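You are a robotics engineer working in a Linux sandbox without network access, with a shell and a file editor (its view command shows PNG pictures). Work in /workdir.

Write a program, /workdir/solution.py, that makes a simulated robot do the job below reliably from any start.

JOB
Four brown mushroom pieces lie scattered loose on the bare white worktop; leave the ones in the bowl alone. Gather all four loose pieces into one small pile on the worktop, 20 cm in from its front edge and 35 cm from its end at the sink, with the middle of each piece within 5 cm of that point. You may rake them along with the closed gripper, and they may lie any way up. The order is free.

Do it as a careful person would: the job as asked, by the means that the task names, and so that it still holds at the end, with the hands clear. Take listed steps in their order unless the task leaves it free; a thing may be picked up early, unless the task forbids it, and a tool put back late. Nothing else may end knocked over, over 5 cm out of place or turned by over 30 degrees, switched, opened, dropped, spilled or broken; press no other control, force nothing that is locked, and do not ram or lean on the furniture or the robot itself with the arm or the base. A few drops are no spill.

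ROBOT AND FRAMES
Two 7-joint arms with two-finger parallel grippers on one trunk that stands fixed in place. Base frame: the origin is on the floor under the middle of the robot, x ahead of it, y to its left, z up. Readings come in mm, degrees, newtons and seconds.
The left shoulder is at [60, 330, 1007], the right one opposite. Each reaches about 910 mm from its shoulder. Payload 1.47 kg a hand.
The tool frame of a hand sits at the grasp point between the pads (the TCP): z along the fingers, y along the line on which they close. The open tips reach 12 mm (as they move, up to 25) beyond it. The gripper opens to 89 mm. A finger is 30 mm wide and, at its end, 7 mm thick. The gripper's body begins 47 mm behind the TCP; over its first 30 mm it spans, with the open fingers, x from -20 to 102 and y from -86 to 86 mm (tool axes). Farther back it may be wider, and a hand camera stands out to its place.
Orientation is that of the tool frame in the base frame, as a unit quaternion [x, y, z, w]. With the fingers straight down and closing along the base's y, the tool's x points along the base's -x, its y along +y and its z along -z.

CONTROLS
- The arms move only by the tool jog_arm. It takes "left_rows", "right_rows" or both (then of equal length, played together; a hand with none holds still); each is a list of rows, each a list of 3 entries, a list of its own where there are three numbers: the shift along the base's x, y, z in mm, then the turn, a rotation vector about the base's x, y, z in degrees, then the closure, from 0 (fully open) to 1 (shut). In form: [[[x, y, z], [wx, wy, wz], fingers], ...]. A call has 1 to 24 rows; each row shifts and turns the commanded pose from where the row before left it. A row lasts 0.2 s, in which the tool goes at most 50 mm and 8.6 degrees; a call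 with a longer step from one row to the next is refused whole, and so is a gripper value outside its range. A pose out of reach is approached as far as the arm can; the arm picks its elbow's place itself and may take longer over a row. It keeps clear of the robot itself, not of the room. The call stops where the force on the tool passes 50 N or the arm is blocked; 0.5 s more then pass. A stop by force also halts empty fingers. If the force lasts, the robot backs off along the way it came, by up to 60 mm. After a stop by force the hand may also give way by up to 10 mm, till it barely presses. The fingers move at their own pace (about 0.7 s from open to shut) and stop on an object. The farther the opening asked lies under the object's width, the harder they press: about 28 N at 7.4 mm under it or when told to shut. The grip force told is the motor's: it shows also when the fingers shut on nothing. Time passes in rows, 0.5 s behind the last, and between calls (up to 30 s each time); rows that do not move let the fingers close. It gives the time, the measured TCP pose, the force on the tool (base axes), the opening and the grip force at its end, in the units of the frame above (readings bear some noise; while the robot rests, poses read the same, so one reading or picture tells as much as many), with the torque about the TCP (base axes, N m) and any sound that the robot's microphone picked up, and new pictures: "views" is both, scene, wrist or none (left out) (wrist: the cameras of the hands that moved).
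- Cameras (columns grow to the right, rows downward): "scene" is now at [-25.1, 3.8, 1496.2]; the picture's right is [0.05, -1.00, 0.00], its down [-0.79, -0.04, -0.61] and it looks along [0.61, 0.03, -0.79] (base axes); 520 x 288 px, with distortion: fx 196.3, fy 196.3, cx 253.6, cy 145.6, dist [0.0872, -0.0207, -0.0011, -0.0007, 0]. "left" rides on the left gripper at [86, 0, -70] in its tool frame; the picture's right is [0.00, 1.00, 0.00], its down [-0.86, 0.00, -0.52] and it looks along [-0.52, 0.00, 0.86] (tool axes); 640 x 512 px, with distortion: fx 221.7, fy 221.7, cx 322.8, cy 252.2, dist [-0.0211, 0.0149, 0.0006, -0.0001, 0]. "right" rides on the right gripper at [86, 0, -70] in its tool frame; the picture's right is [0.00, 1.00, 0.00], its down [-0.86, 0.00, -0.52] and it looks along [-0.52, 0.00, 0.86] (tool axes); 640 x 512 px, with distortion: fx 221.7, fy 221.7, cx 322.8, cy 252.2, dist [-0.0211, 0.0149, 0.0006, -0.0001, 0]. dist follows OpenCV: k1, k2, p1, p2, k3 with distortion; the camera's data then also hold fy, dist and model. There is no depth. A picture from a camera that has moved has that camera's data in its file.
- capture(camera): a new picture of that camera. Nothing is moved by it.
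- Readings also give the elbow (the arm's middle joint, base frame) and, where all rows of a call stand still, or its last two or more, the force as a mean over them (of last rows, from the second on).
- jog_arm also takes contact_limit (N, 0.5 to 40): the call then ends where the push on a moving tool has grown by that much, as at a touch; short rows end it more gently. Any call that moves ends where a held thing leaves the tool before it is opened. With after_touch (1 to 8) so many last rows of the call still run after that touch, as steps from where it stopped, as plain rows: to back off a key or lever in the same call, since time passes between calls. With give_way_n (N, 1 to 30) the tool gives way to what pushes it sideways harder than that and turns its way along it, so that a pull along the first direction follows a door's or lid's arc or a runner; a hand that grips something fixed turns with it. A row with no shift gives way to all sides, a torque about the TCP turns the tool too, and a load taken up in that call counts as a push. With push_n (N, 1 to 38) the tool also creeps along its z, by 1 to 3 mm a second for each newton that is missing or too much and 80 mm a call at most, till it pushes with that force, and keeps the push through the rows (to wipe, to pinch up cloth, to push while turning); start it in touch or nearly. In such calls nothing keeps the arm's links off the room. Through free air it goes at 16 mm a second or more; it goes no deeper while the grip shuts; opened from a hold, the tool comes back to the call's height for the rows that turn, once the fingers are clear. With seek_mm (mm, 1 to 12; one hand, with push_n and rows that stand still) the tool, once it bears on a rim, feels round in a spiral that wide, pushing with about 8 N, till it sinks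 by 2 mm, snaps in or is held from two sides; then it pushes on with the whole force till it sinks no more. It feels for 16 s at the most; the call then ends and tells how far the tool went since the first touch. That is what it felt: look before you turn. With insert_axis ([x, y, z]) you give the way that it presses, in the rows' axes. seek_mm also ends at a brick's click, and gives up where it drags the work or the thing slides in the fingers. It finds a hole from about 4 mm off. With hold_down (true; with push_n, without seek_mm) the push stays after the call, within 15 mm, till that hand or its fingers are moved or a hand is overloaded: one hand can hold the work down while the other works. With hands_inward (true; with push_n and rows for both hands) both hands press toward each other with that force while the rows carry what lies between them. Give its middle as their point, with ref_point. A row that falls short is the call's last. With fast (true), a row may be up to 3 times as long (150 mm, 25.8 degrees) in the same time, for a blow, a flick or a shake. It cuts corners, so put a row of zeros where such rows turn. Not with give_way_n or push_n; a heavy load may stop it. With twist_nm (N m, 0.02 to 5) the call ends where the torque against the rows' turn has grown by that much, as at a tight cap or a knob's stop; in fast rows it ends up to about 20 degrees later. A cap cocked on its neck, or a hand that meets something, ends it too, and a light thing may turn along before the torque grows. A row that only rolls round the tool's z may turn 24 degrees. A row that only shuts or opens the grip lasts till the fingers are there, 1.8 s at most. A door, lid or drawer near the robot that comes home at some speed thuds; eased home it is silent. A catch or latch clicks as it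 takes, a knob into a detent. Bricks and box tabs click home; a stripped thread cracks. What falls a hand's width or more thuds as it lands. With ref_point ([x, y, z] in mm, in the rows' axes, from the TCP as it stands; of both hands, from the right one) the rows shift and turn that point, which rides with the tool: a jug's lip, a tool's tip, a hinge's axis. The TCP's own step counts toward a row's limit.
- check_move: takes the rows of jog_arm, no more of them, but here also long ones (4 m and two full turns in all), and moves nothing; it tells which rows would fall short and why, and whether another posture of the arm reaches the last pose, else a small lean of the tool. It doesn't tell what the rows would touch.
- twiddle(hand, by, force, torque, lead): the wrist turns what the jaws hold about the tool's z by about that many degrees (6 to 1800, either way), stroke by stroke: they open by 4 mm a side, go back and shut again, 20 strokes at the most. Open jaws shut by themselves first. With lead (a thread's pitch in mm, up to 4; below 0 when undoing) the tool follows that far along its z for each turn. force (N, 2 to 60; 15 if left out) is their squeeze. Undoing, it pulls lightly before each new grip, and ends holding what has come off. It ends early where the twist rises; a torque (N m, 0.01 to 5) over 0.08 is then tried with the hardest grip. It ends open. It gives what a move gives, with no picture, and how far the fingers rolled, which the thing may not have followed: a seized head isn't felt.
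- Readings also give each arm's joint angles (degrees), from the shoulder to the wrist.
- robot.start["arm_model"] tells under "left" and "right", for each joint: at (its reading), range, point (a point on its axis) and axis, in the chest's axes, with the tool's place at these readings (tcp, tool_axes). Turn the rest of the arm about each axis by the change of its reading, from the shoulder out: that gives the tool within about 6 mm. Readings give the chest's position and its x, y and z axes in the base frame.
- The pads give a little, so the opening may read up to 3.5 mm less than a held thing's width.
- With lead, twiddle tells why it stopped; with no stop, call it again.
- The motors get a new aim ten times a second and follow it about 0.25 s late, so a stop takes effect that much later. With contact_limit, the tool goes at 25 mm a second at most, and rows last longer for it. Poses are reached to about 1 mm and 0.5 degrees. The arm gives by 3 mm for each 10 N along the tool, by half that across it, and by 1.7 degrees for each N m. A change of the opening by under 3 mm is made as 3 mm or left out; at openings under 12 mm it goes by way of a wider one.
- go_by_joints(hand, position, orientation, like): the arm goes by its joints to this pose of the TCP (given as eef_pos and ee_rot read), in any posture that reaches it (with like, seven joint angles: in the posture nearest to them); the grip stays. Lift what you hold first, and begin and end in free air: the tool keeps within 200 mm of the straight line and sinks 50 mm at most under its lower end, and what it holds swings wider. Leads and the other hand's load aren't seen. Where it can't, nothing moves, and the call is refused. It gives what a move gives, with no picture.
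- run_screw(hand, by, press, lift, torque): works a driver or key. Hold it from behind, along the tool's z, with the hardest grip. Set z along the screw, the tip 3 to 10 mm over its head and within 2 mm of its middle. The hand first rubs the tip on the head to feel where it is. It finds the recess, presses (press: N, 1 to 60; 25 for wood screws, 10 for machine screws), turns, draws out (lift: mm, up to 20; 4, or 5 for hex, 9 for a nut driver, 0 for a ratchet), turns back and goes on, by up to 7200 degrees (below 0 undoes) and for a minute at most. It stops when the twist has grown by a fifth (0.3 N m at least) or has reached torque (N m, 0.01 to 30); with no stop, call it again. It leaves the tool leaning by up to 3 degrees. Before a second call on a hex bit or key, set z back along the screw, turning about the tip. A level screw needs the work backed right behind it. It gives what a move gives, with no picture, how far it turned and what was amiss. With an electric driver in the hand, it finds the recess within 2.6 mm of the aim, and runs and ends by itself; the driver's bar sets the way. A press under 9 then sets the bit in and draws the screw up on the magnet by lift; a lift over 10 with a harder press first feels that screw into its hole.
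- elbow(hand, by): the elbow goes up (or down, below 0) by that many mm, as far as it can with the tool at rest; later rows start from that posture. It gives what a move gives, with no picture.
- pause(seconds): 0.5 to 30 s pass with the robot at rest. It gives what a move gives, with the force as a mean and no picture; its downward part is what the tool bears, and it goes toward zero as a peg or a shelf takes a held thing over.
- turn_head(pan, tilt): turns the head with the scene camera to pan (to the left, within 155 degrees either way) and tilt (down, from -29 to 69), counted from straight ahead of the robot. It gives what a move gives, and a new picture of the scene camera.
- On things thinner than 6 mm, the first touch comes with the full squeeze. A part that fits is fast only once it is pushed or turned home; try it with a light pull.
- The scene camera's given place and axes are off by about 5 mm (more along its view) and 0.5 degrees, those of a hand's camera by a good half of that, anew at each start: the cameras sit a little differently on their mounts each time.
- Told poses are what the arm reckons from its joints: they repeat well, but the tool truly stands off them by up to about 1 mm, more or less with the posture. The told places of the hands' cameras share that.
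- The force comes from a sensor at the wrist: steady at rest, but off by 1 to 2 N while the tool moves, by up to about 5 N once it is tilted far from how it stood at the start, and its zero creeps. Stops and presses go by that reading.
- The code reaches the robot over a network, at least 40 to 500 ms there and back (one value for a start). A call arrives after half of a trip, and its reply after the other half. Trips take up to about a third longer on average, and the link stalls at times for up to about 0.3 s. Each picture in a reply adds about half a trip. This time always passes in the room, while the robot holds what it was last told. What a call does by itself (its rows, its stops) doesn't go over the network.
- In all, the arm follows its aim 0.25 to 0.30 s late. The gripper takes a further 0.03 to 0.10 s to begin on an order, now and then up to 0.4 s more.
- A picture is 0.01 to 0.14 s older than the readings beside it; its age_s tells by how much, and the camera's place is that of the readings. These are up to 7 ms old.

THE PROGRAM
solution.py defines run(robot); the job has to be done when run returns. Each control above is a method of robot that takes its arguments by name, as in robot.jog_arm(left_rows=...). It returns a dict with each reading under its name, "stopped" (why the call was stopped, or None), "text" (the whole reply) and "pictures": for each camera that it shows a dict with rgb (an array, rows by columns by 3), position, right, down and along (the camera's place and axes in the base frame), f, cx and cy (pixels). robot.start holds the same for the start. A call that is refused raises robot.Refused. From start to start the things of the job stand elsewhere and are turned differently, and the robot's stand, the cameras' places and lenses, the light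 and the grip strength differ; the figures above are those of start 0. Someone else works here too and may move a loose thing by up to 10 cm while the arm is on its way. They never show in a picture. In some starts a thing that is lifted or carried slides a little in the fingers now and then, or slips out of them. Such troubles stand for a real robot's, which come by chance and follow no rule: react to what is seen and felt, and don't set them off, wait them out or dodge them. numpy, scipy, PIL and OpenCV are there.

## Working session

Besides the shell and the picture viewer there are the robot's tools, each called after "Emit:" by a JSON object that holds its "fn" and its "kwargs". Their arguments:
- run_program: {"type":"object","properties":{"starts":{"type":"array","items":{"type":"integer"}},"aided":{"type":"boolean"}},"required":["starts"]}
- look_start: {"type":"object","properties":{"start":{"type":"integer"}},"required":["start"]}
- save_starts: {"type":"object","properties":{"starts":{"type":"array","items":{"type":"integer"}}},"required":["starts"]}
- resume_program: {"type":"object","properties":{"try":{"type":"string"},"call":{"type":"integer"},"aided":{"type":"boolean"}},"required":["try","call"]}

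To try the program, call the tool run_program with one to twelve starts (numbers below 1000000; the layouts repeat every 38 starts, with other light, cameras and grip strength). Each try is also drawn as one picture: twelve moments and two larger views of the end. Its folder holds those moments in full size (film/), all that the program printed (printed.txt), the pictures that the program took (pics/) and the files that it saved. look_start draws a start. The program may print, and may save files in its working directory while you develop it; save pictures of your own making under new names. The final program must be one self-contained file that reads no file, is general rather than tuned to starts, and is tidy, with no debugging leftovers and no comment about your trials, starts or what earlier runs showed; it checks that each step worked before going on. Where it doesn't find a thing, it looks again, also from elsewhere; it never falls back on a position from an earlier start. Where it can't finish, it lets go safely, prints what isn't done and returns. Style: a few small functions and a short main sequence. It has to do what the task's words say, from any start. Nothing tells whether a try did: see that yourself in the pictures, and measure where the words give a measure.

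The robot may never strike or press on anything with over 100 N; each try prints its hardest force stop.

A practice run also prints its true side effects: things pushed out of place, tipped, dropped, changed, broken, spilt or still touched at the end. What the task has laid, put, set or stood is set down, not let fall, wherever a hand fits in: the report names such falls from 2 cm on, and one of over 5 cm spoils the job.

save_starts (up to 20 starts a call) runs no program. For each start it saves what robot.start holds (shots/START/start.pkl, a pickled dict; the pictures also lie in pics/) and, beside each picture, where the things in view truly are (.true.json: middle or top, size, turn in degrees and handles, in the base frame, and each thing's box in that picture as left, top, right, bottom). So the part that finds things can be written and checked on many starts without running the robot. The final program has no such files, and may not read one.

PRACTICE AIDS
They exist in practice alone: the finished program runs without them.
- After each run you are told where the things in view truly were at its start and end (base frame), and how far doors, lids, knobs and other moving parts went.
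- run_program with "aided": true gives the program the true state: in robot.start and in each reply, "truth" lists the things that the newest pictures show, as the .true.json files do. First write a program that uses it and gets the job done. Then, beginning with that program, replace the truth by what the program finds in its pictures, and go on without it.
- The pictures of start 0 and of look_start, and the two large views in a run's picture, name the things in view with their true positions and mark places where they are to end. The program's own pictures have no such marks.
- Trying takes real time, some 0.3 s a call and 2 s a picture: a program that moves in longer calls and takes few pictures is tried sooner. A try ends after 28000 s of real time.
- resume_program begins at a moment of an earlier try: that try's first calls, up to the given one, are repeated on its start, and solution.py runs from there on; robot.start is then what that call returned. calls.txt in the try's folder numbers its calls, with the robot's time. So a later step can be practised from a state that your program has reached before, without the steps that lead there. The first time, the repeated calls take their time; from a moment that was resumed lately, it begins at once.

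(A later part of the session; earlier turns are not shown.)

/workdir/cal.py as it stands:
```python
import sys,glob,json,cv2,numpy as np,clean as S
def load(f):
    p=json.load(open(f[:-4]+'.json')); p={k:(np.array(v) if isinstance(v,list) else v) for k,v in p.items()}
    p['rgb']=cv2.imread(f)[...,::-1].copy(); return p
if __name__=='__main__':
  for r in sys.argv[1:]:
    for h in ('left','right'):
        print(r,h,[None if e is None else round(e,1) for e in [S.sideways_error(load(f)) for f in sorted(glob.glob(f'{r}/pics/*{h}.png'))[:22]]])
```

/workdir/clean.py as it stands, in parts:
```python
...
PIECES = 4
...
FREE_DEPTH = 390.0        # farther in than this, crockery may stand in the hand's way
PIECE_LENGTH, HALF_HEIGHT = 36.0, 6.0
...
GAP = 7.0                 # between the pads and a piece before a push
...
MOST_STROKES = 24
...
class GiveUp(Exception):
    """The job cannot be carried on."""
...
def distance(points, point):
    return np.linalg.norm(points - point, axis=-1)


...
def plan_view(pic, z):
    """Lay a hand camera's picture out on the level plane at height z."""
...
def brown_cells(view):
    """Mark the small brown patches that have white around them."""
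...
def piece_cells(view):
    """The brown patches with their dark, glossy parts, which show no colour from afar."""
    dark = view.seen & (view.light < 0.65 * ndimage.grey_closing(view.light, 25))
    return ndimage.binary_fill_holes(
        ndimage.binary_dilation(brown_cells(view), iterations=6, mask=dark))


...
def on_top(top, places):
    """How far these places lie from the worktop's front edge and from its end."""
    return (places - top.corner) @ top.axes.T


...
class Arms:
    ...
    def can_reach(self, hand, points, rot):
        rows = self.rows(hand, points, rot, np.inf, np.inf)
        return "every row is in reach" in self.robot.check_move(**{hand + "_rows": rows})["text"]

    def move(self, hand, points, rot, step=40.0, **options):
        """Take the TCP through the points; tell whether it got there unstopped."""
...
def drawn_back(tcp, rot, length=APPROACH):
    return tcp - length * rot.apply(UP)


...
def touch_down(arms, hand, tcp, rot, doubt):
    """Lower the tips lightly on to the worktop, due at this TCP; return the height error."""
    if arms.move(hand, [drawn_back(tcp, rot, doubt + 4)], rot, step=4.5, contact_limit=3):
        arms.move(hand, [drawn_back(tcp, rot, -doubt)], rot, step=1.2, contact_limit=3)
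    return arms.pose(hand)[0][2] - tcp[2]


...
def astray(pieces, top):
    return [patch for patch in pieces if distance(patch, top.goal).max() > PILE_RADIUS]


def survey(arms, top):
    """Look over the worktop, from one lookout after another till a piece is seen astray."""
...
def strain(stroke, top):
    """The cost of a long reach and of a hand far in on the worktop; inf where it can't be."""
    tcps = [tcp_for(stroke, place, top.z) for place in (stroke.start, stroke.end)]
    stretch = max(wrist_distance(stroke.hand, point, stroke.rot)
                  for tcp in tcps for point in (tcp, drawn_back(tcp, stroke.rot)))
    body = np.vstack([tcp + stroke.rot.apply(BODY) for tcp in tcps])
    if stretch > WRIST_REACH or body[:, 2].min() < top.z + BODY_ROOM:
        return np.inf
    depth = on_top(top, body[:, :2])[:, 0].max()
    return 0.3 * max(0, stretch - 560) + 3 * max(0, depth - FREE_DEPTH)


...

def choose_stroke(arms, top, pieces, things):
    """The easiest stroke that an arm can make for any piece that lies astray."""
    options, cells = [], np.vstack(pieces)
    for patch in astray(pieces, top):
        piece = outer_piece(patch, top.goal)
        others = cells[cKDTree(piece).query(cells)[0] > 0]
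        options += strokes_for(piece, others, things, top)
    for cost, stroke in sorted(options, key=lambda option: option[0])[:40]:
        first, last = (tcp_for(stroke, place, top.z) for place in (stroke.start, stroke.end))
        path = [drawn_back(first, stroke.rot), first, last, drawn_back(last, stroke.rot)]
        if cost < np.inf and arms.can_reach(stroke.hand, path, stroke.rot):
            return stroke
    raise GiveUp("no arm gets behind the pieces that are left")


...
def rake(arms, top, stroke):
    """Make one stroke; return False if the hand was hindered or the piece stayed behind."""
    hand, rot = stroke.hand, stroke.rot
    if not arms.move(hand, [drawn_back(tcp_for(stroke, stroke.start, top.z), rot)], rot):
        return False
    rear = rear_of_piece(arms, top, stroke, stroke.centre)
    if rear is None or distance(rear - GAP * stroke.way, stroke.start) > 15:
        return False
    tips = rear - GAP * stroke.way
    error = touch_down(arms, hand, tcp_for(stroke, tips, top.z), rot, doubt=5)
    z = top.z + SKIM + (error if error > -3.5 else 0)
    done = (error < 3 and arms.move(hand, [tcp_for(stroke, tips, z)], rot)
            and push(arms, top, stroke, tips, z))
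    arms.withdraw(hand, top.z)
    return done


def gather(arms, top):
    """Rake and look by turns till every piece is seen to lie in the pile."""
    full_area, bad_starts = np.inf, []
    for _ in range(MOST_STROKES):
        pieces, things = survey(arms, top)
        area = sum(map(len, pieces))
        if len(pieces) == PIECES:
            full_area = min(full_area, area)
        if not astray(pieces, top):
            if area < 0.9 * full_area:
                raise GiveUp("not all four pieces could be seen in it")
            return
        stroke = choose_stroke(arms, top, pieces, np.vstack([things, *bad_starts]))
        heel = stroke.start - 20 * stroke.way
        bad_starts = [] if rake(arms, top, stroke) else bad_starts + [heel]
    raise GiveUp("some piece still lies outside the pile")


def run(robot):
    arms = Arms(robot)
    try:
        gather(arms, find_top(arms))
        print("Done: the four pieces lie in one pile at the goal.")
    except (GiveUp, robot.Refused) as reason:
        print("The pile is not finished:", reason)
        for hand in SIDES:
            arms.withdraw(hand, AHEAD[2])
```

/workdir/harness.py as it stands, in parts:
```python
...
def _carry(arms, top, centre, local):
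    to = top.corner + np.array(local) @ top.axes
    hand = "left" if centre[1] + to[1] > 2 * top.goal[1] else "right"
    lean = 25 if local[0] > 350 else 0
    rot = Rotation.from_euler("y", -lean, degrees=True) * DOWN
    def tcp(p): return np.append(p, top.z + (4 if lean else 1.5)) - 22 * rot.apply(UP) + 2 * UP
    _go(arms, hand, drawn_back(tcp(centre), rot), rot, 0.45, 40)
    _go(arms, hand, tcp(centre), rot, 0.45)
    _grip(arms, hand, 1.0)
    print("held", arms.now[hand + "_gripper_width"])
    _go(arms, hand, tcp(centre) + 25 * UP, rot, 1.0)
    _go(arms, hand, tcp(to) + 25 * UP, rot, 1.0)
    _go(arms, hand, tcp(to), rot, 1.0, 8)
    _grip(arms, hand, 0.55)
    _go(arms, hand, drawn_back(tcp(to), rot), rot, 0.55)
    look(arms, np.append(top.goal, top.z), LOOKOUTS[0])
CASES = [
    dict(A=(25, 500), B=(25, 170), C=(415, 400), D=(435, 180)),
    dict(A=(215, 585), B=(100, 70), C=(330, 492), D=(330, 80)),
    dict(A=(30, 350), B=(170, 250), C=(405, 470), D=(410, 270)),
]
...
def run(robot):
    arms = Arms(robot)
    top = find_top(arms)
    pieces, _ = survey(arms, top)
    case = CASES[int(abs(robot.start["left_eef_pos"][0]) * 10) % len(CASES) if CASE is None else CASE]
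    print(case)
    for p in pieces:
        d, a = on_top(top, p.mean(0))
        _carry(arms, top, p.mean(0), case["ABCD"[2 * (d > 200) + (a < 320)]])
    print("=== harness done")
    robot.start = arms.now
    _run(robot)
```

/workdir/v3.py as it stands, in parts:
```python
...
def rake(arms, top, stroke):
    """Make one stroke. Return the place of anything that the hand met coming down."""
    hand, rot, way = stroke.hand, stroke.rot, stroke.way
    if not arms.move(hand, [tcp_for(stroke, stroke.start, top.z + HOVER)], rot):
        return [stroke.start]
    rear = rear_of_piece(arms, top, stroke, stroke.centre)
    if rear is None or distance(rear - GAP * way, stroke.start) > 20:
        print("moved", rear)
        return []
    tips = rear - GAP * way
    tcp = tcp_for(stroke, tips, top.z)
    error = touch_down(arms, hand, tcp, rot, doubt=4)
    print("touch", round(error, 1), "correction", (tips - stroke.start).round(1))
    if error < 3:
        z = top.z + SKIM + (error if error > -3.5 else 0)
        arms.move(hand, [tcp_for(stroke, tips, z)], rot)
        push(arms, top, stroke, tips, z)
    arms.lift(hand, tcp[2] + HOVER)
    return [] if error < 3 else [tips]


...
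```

Emit:
{"fn": "run_program", "kwargs": {"starts": [17,18]}}

```text
start 17: the program ran to its end; ended at 644 s after 422 calls; force stops 0; side effects: mushroom broken; mushroom broken; mushroom broken; picture: runs/010_start17/film.png
truly, at the start (base frame, mm): mushroom piece middle [446.0, 169.0, 856.0], turned -11.0 degrees; right worktop top [641.0, 75.0, 850.0], turned -85.0 degrees; mushroom piece middle [479.0, -124.0, 856.0], turned -78.0 degrees; mushroom piece middle [609.0, 155.0, 856.0], turned 121.0 degrees; mushroom piece middle [640.0, -126.0, 855.0], turned -107.0 degrees; trivet middle [624.0, 305.0, 859.0], turned -85.0 degrees
truly, at the end (base frame, mm): mushroom piece middle [506.0, 60.0, 856.0], turned 61.0 degrees; right worktop top [641.0, 75.0, 850.0], turned -85.0 degrees; mushroom piece middle [511.0, 33.0, 856.0], turned -66.0 degrees; mushroom piece middle [534.0, 57.0, 855.0], turned 139.0 degrees; mushroom piece middle [731.0, 67.0, 855.0], turned -93.0 degrees; serving bowl middle [849.0, 106.0, 892.0], turned -80.0 degrees; rice bowl middle [870.0, -104.0, 877.0], turned -85.0 degrees; trivet middle [624.0, 305.0, 859.0], turned -85.0 degrees; glass pot lid middle [827.0, 334.0, 874.0], turned -85.0 degrees; measuring jug middle [1028.0, 22.0, 922.0], turned -155.0 degrees; rice tub middle [1025.0, 213.0, 905.0], turned -85.0 degrees; mug middle [1054.0, -146.0, 897.0], turned -125.0 degrees; oil bottle middle [1043.0, 370.0, 984.0], turned -75.0 degrees
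truly, parts that move: right food cupboard door turns from 0 (shut) to 108 (open) degrees: 0 at the start, 0 to 0 on the way, 0 at the end; left food cupboard door turns from 0 (shut) to 108 (open) degrees: 0 at the start, 0 to 0 on the way, 0 at the end
102, 26), ([424.0, 358.0], 85, 235)]
stroke left piece [424. 358.] way [-0.99 -0.13] end [224. 351.] lean 20 strain 208
hover [ 0. -0.] STOP left {'step': 4.5, 'contact_limit': 3} stopped in row 5 (left hand): the force on the tool changed by as much as was asked; the commanded pose now lies on the row's line, as far along as the tool got [742.6  92.6 957.6] [768.2  83.8 885.1]
touch 80.9 FAILED stroke
survey t=518 [([185.0, 353.0], 192, 31), ([211.0, 361.0], 102, 27), ([423.0, 358.0], 84, 235)]
stroke left piece [423. 358.] way [-0.54 -0.84] end [366. 285.] lean 40 strain 157
hover [3. 2.] touch 8.5 FAILED stroke
survey t=532 [([184.0, 353.0], 184, 30), ([211.0, 362.0], 101, 26), ([424.0, 358.0], 82, 235)]
stroke right piece [424. 358.] way [-0.46  0.89] end [407. 399.] lean 40 strain 151
hover [-2.  4.] touch -0.3 6/0 6/1 5/1 ok
survey t=557 [([184.0, 354.0], 193, 31), ([211.0, 361.0], 102, 26), ([404.0, 401.0], 82, 222)]
stroke left piece [404. 401.] way [-0.94 -0.33] end [223. 356.] lean 20 strain 163
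hover [ 1. -0.] touch 4.3 FAILED stroke
survey t=572 [([185.0, 354.0], 192, 31), ([211.0, 362.0], 104, 27), ([405.0, 401.0], 80, 223)]
stroke left piece [405. 401.] way [ 0.16 -0.99] end [407. 370.] lean 40 strain 55
hover [ 1. -1.] touch 1.4 7/0 -4/-0 -6/0 ok
survey t=597 [([185.0, 353.0], 190, 31), ([212.0, 361.0], 100, 26), ([407.0, 374.0], 83, 220)]
stroke left piece [407. 374.] way [-0.98 -0.21] end [224. 353.] lean 20 strain 162
hover [2. 0.] STOP left {'step': 4.5, 'contact_limit': 3} stopped in row 9 (left hand): the force on the tool changed by as much as was asked; the commanded pose now lies on the row's line, as far along as the tool got [731.  106.9 941.9] [751.1 100.5 885.1]
touch 65.2 FAILED stroke
survey t=608 [([185.0, 353.0], 190, 31), ([211.0, 362.0], 103, 27), ([407.0, 375.0], 83, 220)]
stroke left piece [407. 375.] way [ 0.04 -1.  ] end [405. 343.] lean 40 strain 70
hover [ 2. -2.] touch 1.1 7/-2 -3/0 STOP left {'step': 10, 'contact_limit': 3.5} stopped in row 5 (left hand): the force on the tool changed by as much as was asked; the commanded pose now lies on the row's line, as far along as the tool got [716.6  85.  877.8] [716.1  90.4 876.8]
FAILED stroke
survey t=631 [([184.0, 354.0], 190, 31), ([211.0, 362.0], 105, 27), ([407.0, 351.0], 83, 220)]
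stroke left piece [407. 351.] way [-0.99 -0.1 ] end [224. 350.] lean 20 strain 161
hover [ 0. -0.] touch 8.6 FAILED stroke
The pile is not finished: some piece still lies outside the pile

start 18: the program ran to its end; ended at 369 s after 216 calls; force stops 0; side effects: mushroom broken; mushroom broken; picture: runs/010_start18/film.png
truly, at the start (base frame, mm): mushroom piece middle [505.0, 177.0, 856.0], turned 137.0 degrees; right worktop top [711.0, 41.0, 850.0], turned -86.0 degrees; mushroom piece middle [527.0, -144.0, 856.0], turned -86.0 degrees; mushroom piece middle [686.0, 107.0, 856.0], turned 139.0 degrees; mushroom piece middle [704.0, -141.0, 855.0], turned -17.0 degrees; trivet middle [699.0, 271.0, 859.0], turned -86.0 degrees
truly, at the end (base frame, mm): mushroom piece middle [576.0, 22.0, 856.0], turned -124.0 degrees; right worktop top [711.0, 41.0, 850.0], turned -86.0 degrees; mushroom piece middle [582.0, 2.0, 856.0], turned -63.0 degrees; mushroom piece middle [608.0, 27.0, 856.0], turned 131.0 degrees; mushroom piece middle [606.0, 3.0, 855.0], turned -166.0 degrees; trivet middle [699.0, 271.0, 859.0], turned -86.0 degrees
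truly, parts that move: right food cupboard door turns from 0 (shut) to 108 (open) degrees: 0 at the start, 0 to 0 on the way, 0 at the end; left food cupboard door turns from 0 (shut) to 108 (open) degrees: 0 at the start, 0 to 0 on the way, 0 at the end; right ring key slides from 0 (shut) to 2 (open) mm: -0 at the start, -0 to -0 on the way, -0 at the end
touch 6.4 top [594.9  13.8] 849.4 [0.996 0.084]
survey t=23 [([123.0, 521.0], 112, 204), ([121.0, 196.0], 116, 187), ([295.0, 439.0], 90, 138), ([293.0, 192.0], 144, 200)]
{'A': (25, 500), 'B': (25, 170), 'C': (415, 400), 'D': (435, 180)}
held 6.9
held 15.5
held 0.0
harness stopped in row 1 (left hand): the held thing left the tool; the commanded pose is now the measured one
held 0.0
=== harness done
touch 6.5 top [594.9  13.8] 849.5 [0.996 0.084]
survey t=121 [([17.0, 502.0], 69, 250), ([28.0, 168.0], 53, 257), ([299.0, 441.0], 95, 143), ([326.0, 185.0], 164, 223)]
stroke left piece [ 17. 502.] way [ 0.82 -0.57] end [182. 365.] lean 0 strain 0
hover [ 3. -3.] touch 0.0 4/0 4/0 3/-0 3/-1 3/-0 2/-1 1/-0 2/0 1/-1 2/-1 2/-0 3/-1 2/-1 3/-1 ok
survey t=187 [([28.0, 168.0], 53, 257), ([180.0, 363.0], 97, 32), ([299.0, 440.0], 97, 142), ([326.0, 184.0], 157, 224)]
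stroke right piece [ 28. 168.] way [0.62 0.78] end [184. 333.] lean 0 strain 2
hover [-9. -1.] touch 0.1 7/0 4/1 2/-0 3/1 3/0 3/1 2/1 3/1 3/1 3/1 3/1 2/1 2/1 4/2 3/4 ok
survey t=254 [([185.0, 343.0], 138, 30), ([299.0, 440.0], 98, 142), ([326.0, 184.0], 156, 223)]
stroke left piece [299. 440.] way [-0.68 -0.73] end [218. 366.] lean 10 strain 4
hover [ 4. -2.] touch 0.2 6/-0 5/0 5/1 4/1 4/1 5/1 4/2 4/2 ok
survey t=299 [([182.0, 354.0], 180, 32), ([212.0, 362.0], 97, 27), ([326.0, 184.0], 161, 223)]
stroke right piece [326. 184.] way [-0.67  0.74] end [215. 331.] lean 20 strain 0
hover [ 3. -3.] touch 0.3 8/-0 1/-0 0/-1 0/0 -0/-1 1/-0 0/-0 1/-1 1/-1 1/-1 0/-1 1/-1 1/-2 ok
survey t=368 [([203.0, 344.0], 354, 30)]
Done: the four pieces lie in one pile at the goal.
```

```bash
cd /workdir && cut -c1-170 runs/010_start17/printed.txt | sed "s/{'step.*got//" | head -70; grep -h -A12 -m1 '"serving bowl"' shots/*/pics/000_scene.true.json | grep -o '{"name": "serving bowl"[^}]*}' | head -2
```

```text
touch -0.4 top [523.9  46.5] 849.6 [0.996 0.094]
survey t=23 [([132.0, 478.0], 120, 159), ([134.0, 185.0], 117, 191), ([293.0, 450.0], 94, 146), ([299.0, 165.0], 171, 226)]
{'A': (25, 500), 'B': (25, 170), 'C': (415, 400), 'D': (435, 180)}
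held 6.8
held 16.4
held 0.0
harness stopped in row 1 (left hand): the held thing left the tool; the commanded pose is now the measured one
held 13.2
=== harness done
touch -0.8 top [523.   46.4] 849.2 [0.996 0.094]
survey t=111 [([26.0, 499.0], 63, 242), ([28.0, 169.0], 55, 255), ([300.0, 447.0], 93, 148), ([435.0, 178.0], 112, 306)]
stroke left piece [ 26. 499.] way [ 0.82 -0.58] end [182. 366.] lean 0 strain 0
hover [-2.  1.] touch 0.4 5/-1 3/1 0/-0 1/0 1/-1 2/-1 0/-0 0/-0 2/1 1/-1 -0/-0 0/-0 1/-0 2/-1 ok
survey t=166 [([28.0, 170.0], 55, 255), ([184.0, 365.0], 93, 30), ([299.0, 448.0], 94, 150), ([435.0, 178.0], 104, 306)]
stroke right piece [ 28. 170.] way [0.62 0.79] end [183. 333.] lean 0 strain 0
hover [2. 1.] touch 0.3 5/1 6/0 7/-0 7/1 6/-0 7/1 7/0 8/0 6/0 6/1 7/1 7/1 7/1 7/1 7/6 ok
survey t=221 [([184.0, 353.0], 190, 31), ([299.0, 448.0], 94, 150), ([435.0, 178.0], 106, 306)]
stroke left piece [299. 448.] way [-0.64 -0.77] end [217. 367.] lean 0 strain 0
hover [ 2. -2.] touch 0.4 5/-0 5/2 5/0 3/1 4/1 4/1 5/1 5/1 ok
survey t=258 [([185.0, 353.0], 187, 31), ([212.0, 361.0], 98, 26), ([435.0, 179.0], 114, 306)]
stroke right piece [435. 179.] way [-0.16  0.99] end [427. 298.] lean 40 strain 138
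hover [-0.  8.] touch 0.0 6/1 6/1 6/-0 6/0 7/0 7/0 6/0 5/1 ok
survey t=295 [([185.0, 353.0], 178, 30), ([212.0, 361.0], 97, 26), ([419.0, 303.0], 60, 235)]
stroke left piece [419. 303.] way [-0.99  0.12] end [223. 345.] lean 20 strain 229
hover [ 8. -1.] STOP left {'step': 4.5, 'contact_limit': 3} stopped in row 18 (left hand): the force on the tool changed by as much as was asked; the commanded pose now l
touch 32.6 FAILED stroke
survey t=308 [([184.0, 353.0], 194, 31), ([211.0, 362.0], 103, 26), ([419.0, 304.0], 53, 234)]
stroke right piece [419. 304.] way [-0.06  1.  ] end [421. 338.] lean 40 strain 96
hover [7. 0.] touch 0.9 7/1 1/-3 -1/-4 ok
survey t=335 [([184.0, 353.0], 190, 30), ([211.0, 361.0], 106, 26), ([425.0, 334.0], 89, 239)]
stroke left piece [425. 334.] way [-1.   -0.02] end [224. 348.] lean 20 strain 235
hover [ 0. -0.] STOP left {'step': 4.5, 'contact_limit': 3} stopped in row 5 (left hand): the force on the tool changed by as much as was asked; the commanded pose now li
touch 81.2 FAILED stroke
survey t=344 [([184.0, 353.0], 188, 31), ([211.0, 362.0], 104, 26), ([426.0, 334.0], 80, 237)]
stroke right piece [426. 334.] way [-0.2   0.98] end [422. 365.] lean 40 strain 130
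hover [1. 5.] touch 0.3 6/1 7/0 6/-0 ok
survey t=369 [([184.0, 353.0], 187, 30), ([211.0, 361.0], 100, 26), ([421.0, 370.0], 87, 234)]
stroke left piece [421. 370.] way [-0.98 -0.18] end [224. 352.] lean 20 strain 208
hover [ 1. -1.] STOP left {'step': 4.5, 'contact_limit': 3} stopped in row 5 (left hand): the force on the tool changed by as much as was asked; the commanded pose now li
touch 81.0 FAILED stroke
survey t=379 [([185.0, 354.0], 191, 31), ([211.0, 362.0], 102, 27), ([421.0, 369.0], 82, 234)]
stroke left piece [421. 369.] way [ 0.01 -1.  ] end [419. 337.] lean 40 strain 116
hover [ 1. -2.] touch 0.9 5/-1 -3/0 1/-0 ok
survey t=406 [([184.0, 353.0], 184, 30), ([211.0, 361.0], 100, 26), ([417.0, 335.0], 88, 229)]
stroke left piece [417. 335.] way [-1.   -0.02] end [224. 348.] lean 20 strain 203
hover [ 0. -1.] STOP left {'step': 4.5, 'contact_limit': 3} stopped in row 6 (left hand): the force on the tool changed by as much as was asked; the commanded pose now li
touch 78.0 FAILED stroke
survey t=416 [([184.0, 354.0], 189, 31), ([211.0, 361.0], 102, 26), ([417.0, 335.0], 87, 229)]
stroke right piece [417. 335.] way [-0.02  1.  ] end [419. 367.] lean 40 strain 92
hover [2. 4.] touch 1.2 7/1 -1/-0 -3/-3 ok
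survey t=441 [([185.0, 354.0], 192, 31), ([211.0, 362.0], 103, 26), ([421.0, 363.0], 86, 233)]
stroke left piece [421. 363.] way [-0.99 -0.15] end [224. 351.] lean 20 strain 204
hover [ 0. -0.] STOP left {'step': 4.5, 'contact_limit': 3} stopped in row 5 (left hand): the force on the tool changed by as much as was asked; the commanded pose now li
touch 80.7 FAILED stroke
survey t=451 [([184.0, 354.0], 191, 30), ([211.0, 361.0], 102, 26), ([421.0, 362.0], 89, 233)]
stroke left piece [421. 362.] way [ 0.15 -0.99] end [423. 332.] lean 40 strain 106
hover [ 2. -2.] touch 1.4 7/-0 -5/-0 -3/0 ok
survey t=478 [([184.0, 354.0], 187, 31), ([211.0, 362.0], 104, 27), ([421.0, 337.0], 85, 233)]
stroke left piece [421. 337.] way [-1.   -0.03] end [224. 349.] lean 20 strain 215
hover [ 0. -0.] STOP left {'step': 4.5, 'contact_limit': 3} stopped in row 6 (left hand): the force on the tool changed by as much as was asked; the commanded pose now li
touch 79.7 FAILED stroke
survey t=488 [([184.0, 353.0], 189, 30), ([211.0, 362.0], 102, 26), ([421.0, 336.0], 85, 233)]
stroke right piece [421. 336.] way [-0.03  1.  ] end [423. 368.] lean 40 strain 105
hover [1. 4.] touch 1.2 7/-0 -1/-1 STOP right {'step': 10, 'contact_limit': 3.5} stopped in row 5 (right hand): the force on the tool changed by as much as was asked; the
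FAILED stroke
survey t=510 [([185.0, 354.0], 189, 30), ([212.0, 362.0], 102, 26), ([424.0, 358.0], 85, 235)]
stroke left piece [424. 358.] way [-0.99 -0.13] end [224. 351.] lean 20 strain 208
hover [ 0. -0.] STOP left {'step': 4.5, 'contact_limit': 3} stopped in row 5 (left hand): the force on the tool changed by as much as was asked; the commanded pose now li
touch 80.9 FAILED stroke
survey t=518 [([185.0, 353.0], 192, 31), ([211.0, 361.0], 102, 27), ([423.0, 358.0], 84, 235)]
```

View /workdir/runs/010_start17/film.png

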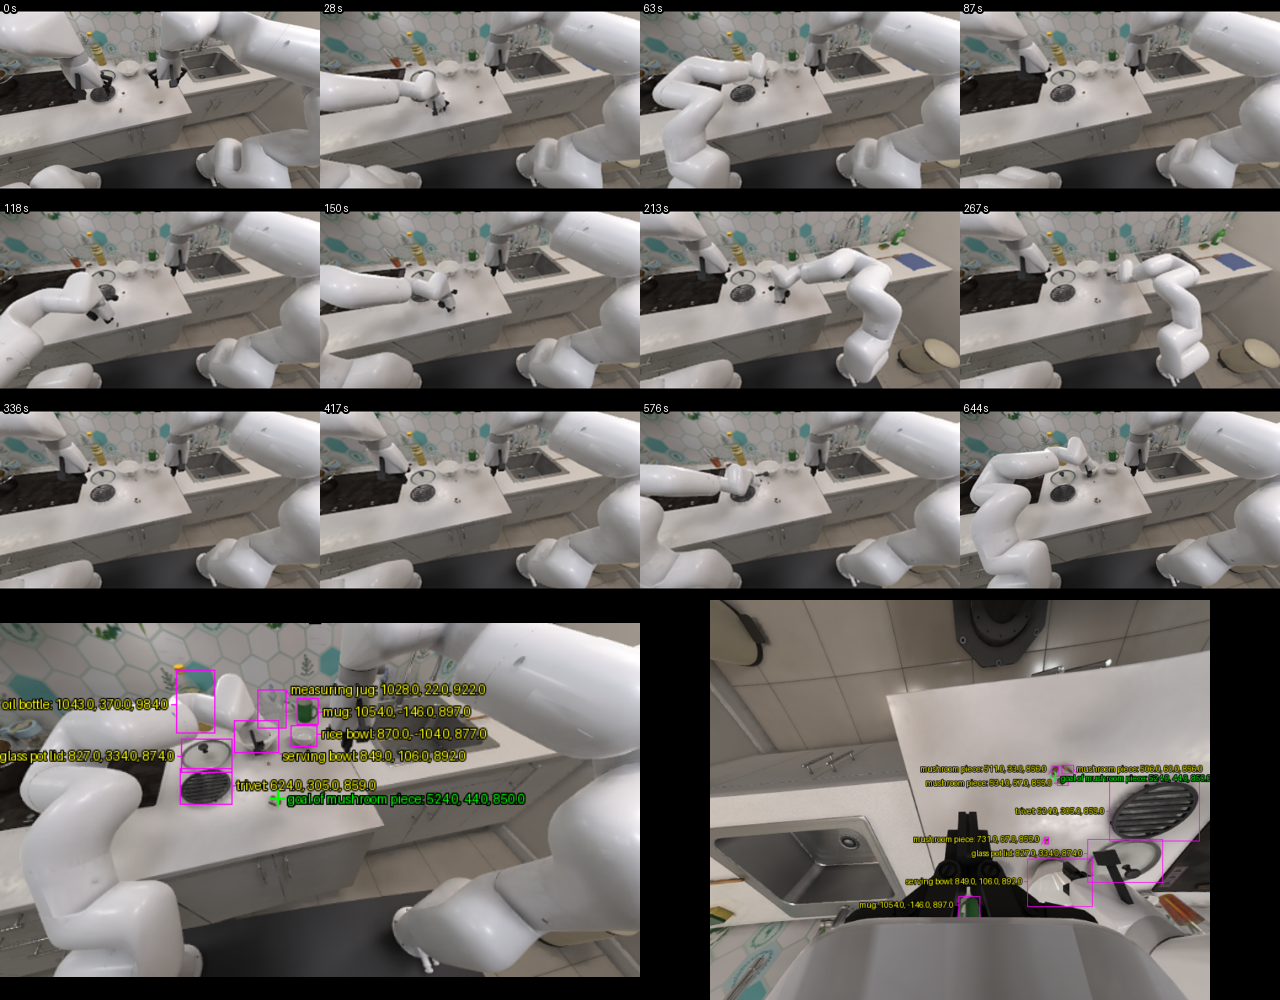

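```bash
cd /workdir && python - <<'E'
s=open('clean.py').read()
def rep(a,b):
    global s
    assert s.count(a)==1,a
    s=s.replace(a,b)
rep('''    if arms.move(hand, [drawn_back(tcp, rot, doubt + 4)], rot, step=4.5, contact_limit=3):
''','''    slow_from = drawn_back(tcp, rot, doubt + 2 * HALF_HEIGHT)
    if arms.move(hand, [slow_from], rot, step=4.5, contact_limit=3):
''')
rep('''    """The cost of a long reach and of a hand far in on the worktop; inf where it can't be."""
''','''    """The cost of reaching far, now and for the next stroke; inf where the hand can't go."""
''')
rep('''    depth = on_top(top, body[:, :2])[:, 0].max()
    return 0.3 * max(0, stretch - 560) + 3 * max(0, depth - FREE_DEPTH)
''','''    depths = np.array([on_top(top, body[:, :2])[:, 0].max(),
                       on_top(top, stroke.end)[0] + PIECE_LENGTH])
    return 0.3 * max(0, stretch - 560) + 3 * np.maximum(0, depths - FREE_DEPTH).sum()
''')
rep('''def choose_stroke(arms, top, pieces, things):
    """The easiest stroke that an arm can make for any piece that lies astray."""
''','''def choose_stroke(arms, top, pieces, things, failed):
    """The easiest stroke that an arm can make for a piece astray, unlike any that failed."""
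''')
rep('''    for cost, stroke in sorted(options, key=lambda option: option[0])[:40]:
''','''    options = [(cost, stroke) for cost, stroke in options if cost < np.inf
               and all(distance(stroke.start, other.start) > GAP for other in failed)]
    for _, stroke in sorted(options, key=lambda option: option[0])[:40]:
''')
rep('''        if cost < np.inf and arms.can_reach(''','''        if arms.can_reach(''')
rep('stroke.start) > 15:','stroke.start) > 20:')
a=s.index('def gather(')
b=s.index('def run(')
s=s[:a]+'''def gather(arms, top):
    """Rake and look by turns till every piece is seen to lie in the pile."""
    pieces, things = survey(arms, top)
    full_area, failed = np.inf, []
    for _ in range(MOST_STROKES):
        if len(pieces) == PIECES:
            full_area = min(full_area, sum(map(len, pieces)))
        if not astray(pieces, top):
            break
        stroke = choose_stroke(arms, top, pieces, things, failed)
        if not rake(arms, top, stroke):
            failed.append(stroke)
        pieces, things = survey(arms, top)
    if astray(pieces, top):
        raise GiveUp("some piece still lies outside the pile")
    if sum(map(len, pieces)) < 0.9 * full_area:
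        raise GiveUp("not all four pieces could be seen in it")


'''+s[b:]
open('clean.py','w').write(s)
E
cat clean.py tail.py > solution.py; python -c "import solution"; awk '$2>80 && $2<96' runs/010_start17/calls.txt
```

```text
50 80.3 s jog_arm
51 81.8 s jog_arm
52 83.3 s jog_arm
53 85.0 s jog_arm
54 87.4 s jog_arm
55 87.6 s capture
56 87.8 s capture
57 89.8 s jog_arm
58 90.8 s jog_arm
59 91.0 s capture
60 91.2 s capture
61 95.3 s jog_arm
```

Emit:
{"fn": "resume_program", "kwargs": {"try": "010_start17", "call": 54}}

```text
start 17: the program ran to its end; ended at 357 s after 183 calls; force stops 0; side effects: mushroom broken; mushroom broken; mushroom broken; picture: runs/011_start17/film.png
truly, at the start (base frame, mm): mushroom piece middle [446.0, 169.0, 856.0], turned -11.0 degrees; right worktop top [641.0, 75.0, 850.0], turned -85.0 degrees; mushroom piece middle [479.0, -124.0, 856.0], turned -78.0 degrees; mushroom piece middle [609.0, 155.0, 856.0], turned 121.0 degrees; mushroom piece middle [640.0, -126.0, 855.0], turned -107.0 degrees; trivet middle [624.0, 305.0, 859.0], turned -85.0 degrees
truly, at the end (base frame, mm): mushroom piece middle [506.0, 60.0, 856.0], turned 61.0 degrees; right worktop top [641.0, 75.0, 850.0], turned -85.0 degrees; mushroom piece middle [513.0, 33.0, 856.0], turned -66.0 degrees; mushroom piece middle [535.0, 58.0, 855.0], turned 139.0 degrees; mushroom piece middle [545.0, 41.0, 855.0], turned -39.0 degrees; trivet middle [624.0, 305.0, 859.0], turned -85.0 degrees
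truly, parts that move: right food cupboard door turns from 0 (shut) to 108 (open) degrees: 0 at the start, 0 to 0 on the way, 0 at the end; left food cupboard door turns from 0 (shut) to 108 (open) degrees: 0 at the start, 0 to 0 on the way, 0 at the end
touch -0.5 top [523.9  46.5] 849.5 [0.996 0.094]
survey t=114 [([27.0, 500.0], 73, 243), ([27.0, 169.0], 53, 256), ([299.0, 447.0], 94, 148), ([433.0, 178.0], 110, 305)]
stroke left piece [ 27. 500.] way [ 0.82 -0.58] end [182. 366.] lean 0 strain 0
hover [-2.  1.] touch 0.0 5/-1 2/1 2/-0 1/-1 1/-1 1/0 0/-1 0/-0 2/-0 1/-0 2/-0 3/-1 0/-1 0/-1 ok
survey t=170 [([27.0, 169.0], 55, 257), ([182.0, 365.0], 93, 31), ([298.0, 448.0], 90, 149), ([434.0, 179.0], 109, 305)]
stroke right piece [ 27. 169.] way [0.62 0.78] end [183. 333.] lean 0 strain 0
hover [3. 1.] touch 0.0 6/1 7/1 7/-0 6/0 6/0 7/-0 7/-0 6/1 6/0 7/1 8/0 7/1 7/1 6/1 7/5 ok
survey t=227 [([177.0, 361.0], 52, 32), ([181.0, 336.0], 67, 32), ([298.0, 448.0], 93, 149), ([434.0, 179.0], 115, 304)]
stroke left piece [298. 448.] way [-0.64 -0.77] end [217. 367.] lean 0 strain 0
hover [ 2. -2.] touch 0.4 5/-0 4/1 4/1 5/0 4/1 4/1 5/1 4/1 ok
survey t=264 [([184.0, 353.0], 185, 30), ([212.0, 362.0], 102, 27), ([434.0, 179.0], 108, 304)]
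stroke right piece [434. 179.] way [-0.76  0.65] end [305. 313.] lean 30 strain 237
hover [-4.  4.] touch 0.6 7/1 6/2 4/-0 2/-1 4/-1 4/-1 5/-1 5/-1 4/-1 4/-2 3/-2 5/-3 5/-3 ok
survey t=313 [([184.0, 353.0], 184, 30), ([212.0, 362.0], 102, 27), ([301.0, 320.0], 38, 113)]
stroke left piece [301. 320.] way [-0.98  0.19] end [223. 343.] lean 10 strain 3
hover [9. 0.] touch 1.0 3/0 -0/1 -1/0 -1/0 -1/1 -0/1 ok
survey t=356 [([184.0, 353.0], 177, 30), ([215.0, 354.0], 174, 29)]
Done: the four pieces lie in one pile at the goal.
```

```bash
cd /workdir && ls runs/011_start17/pics/*.png | tail -22 | xargs -n1 basename | tr '\n' ' '; cat > z4.py <<'E'
import sys,glob,cv2,numpy as np,clean as S
from cal import load
run,cx,cy=sys.argv[1],float(sys.argv[2]),float(sys.argv[3])
fs=[f for f in sorted(glob.glob(run+'/pics/*.png')) if 'scene' not in f and load(f)['position'][2]>1150][int(sys.argv[4]):][:4]
rows=[]
for f in fs:
    p=load(f); v=S.plan_view(p,855.5)
    i,j=int((cx-120)/2),int((cy+650)/2); n=24; sl=np.s_[i-n:i+n,j-n:j+n]
    ims=[np.clip(v.light[sl],0,1),np.clip(v.brown[sl]*4+0.2,0,1),S.brown_cells(v)[sl]*0.7+0.3*v.seen[sl],S.piece_cells(v)[sl]*1.0]
    rows.append(np.hstack([cv2.resize((x*255).astype(np.uint8),(240,240),interpolation=cv2.INTER_NEAREST) for x in ims]))
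    print(f,v.brown[sl].max())
cv2.imwrite('pics/a.png',np.vstack(rows))
E
python z4.py runs/011_start17 627 26 -8
```

```text
224_right.png 226_right.png 228_right.png 230_right.png 232_right.png 235_right.png 237_right.png 241_left.png 242_right.png 245_left.png 250_left.png 252_left.png 254_left.png 256_left.png 258_left.png 261_left.png 265_left.png 266_right.png 269_left.png 270_right.png 273_left.png 274_right.png runs/011_start17/pics/241_left.png 0.21872607
runs/011_start17/pics/242_right.png 0.19488582
runs/011_start17/pics/265_left.png 0.0091107255
runs/011_start17/pics/266_right.png 0.002908038
```

View /workdir/pics/a.png

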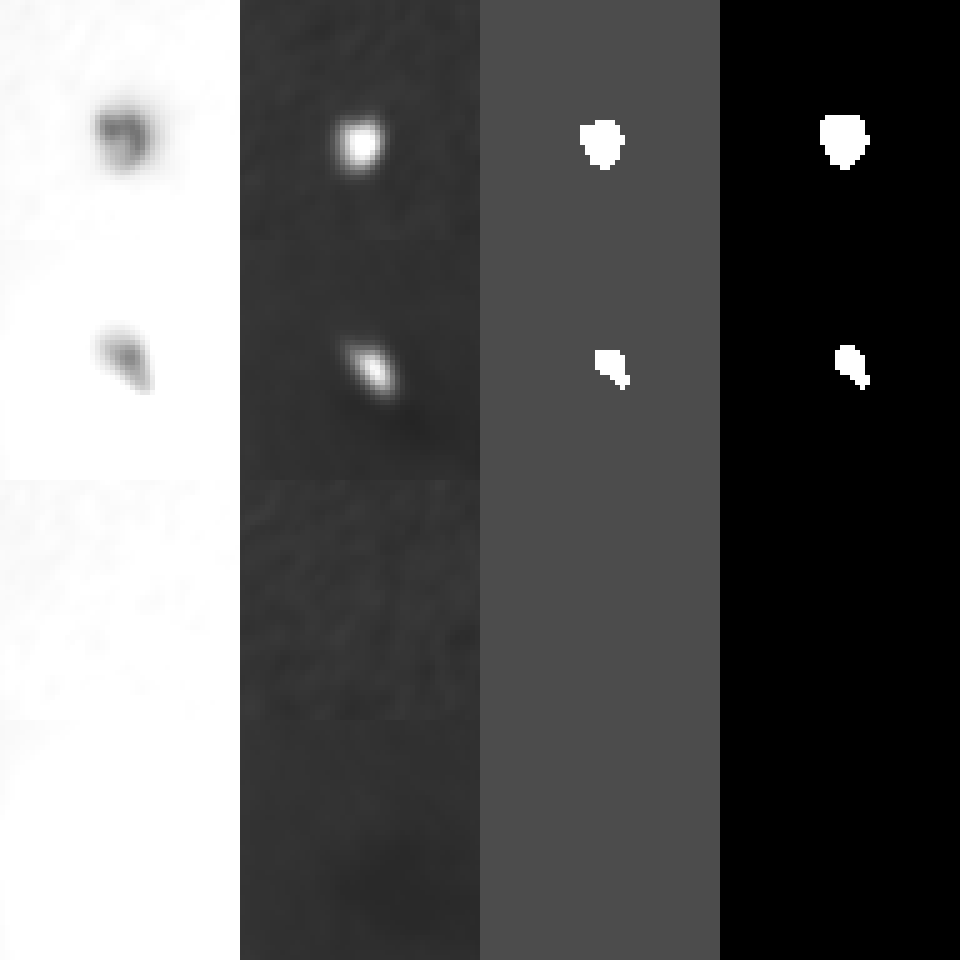

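```bash
cd /workdir && python - <<'E'
s=open('harness.py').read()
s=s.replace("lean = 25 if local[0] > 350 else 0","lean = 0")
s=s.replace("    dict(A=(25, 500), B=(25, 170), C=(415, 400), D=(435, 180)),\n","")
s=s.replace("C=(405, 470), D=(410, 270)","C=(398, 400), D=(400, 270)")
open('harness.py','w').write(s)
import pickle
print([(k,int(abs(pickle.load(open(f'shots/{k}/start.pkl','rb'))["left_eef_pos"][0])*10)%2) for k in range(19,30)])
E
(cat clean.py tail.py harness.py; echo "CASE = None") > solution.py
```

```text
[(19, 1), (20, 1), (21, 0), (22, 1), (23, 1), (24, 1), (25, 0), (26, 0), (27, 0), (28, 0), (29, 0)]
```

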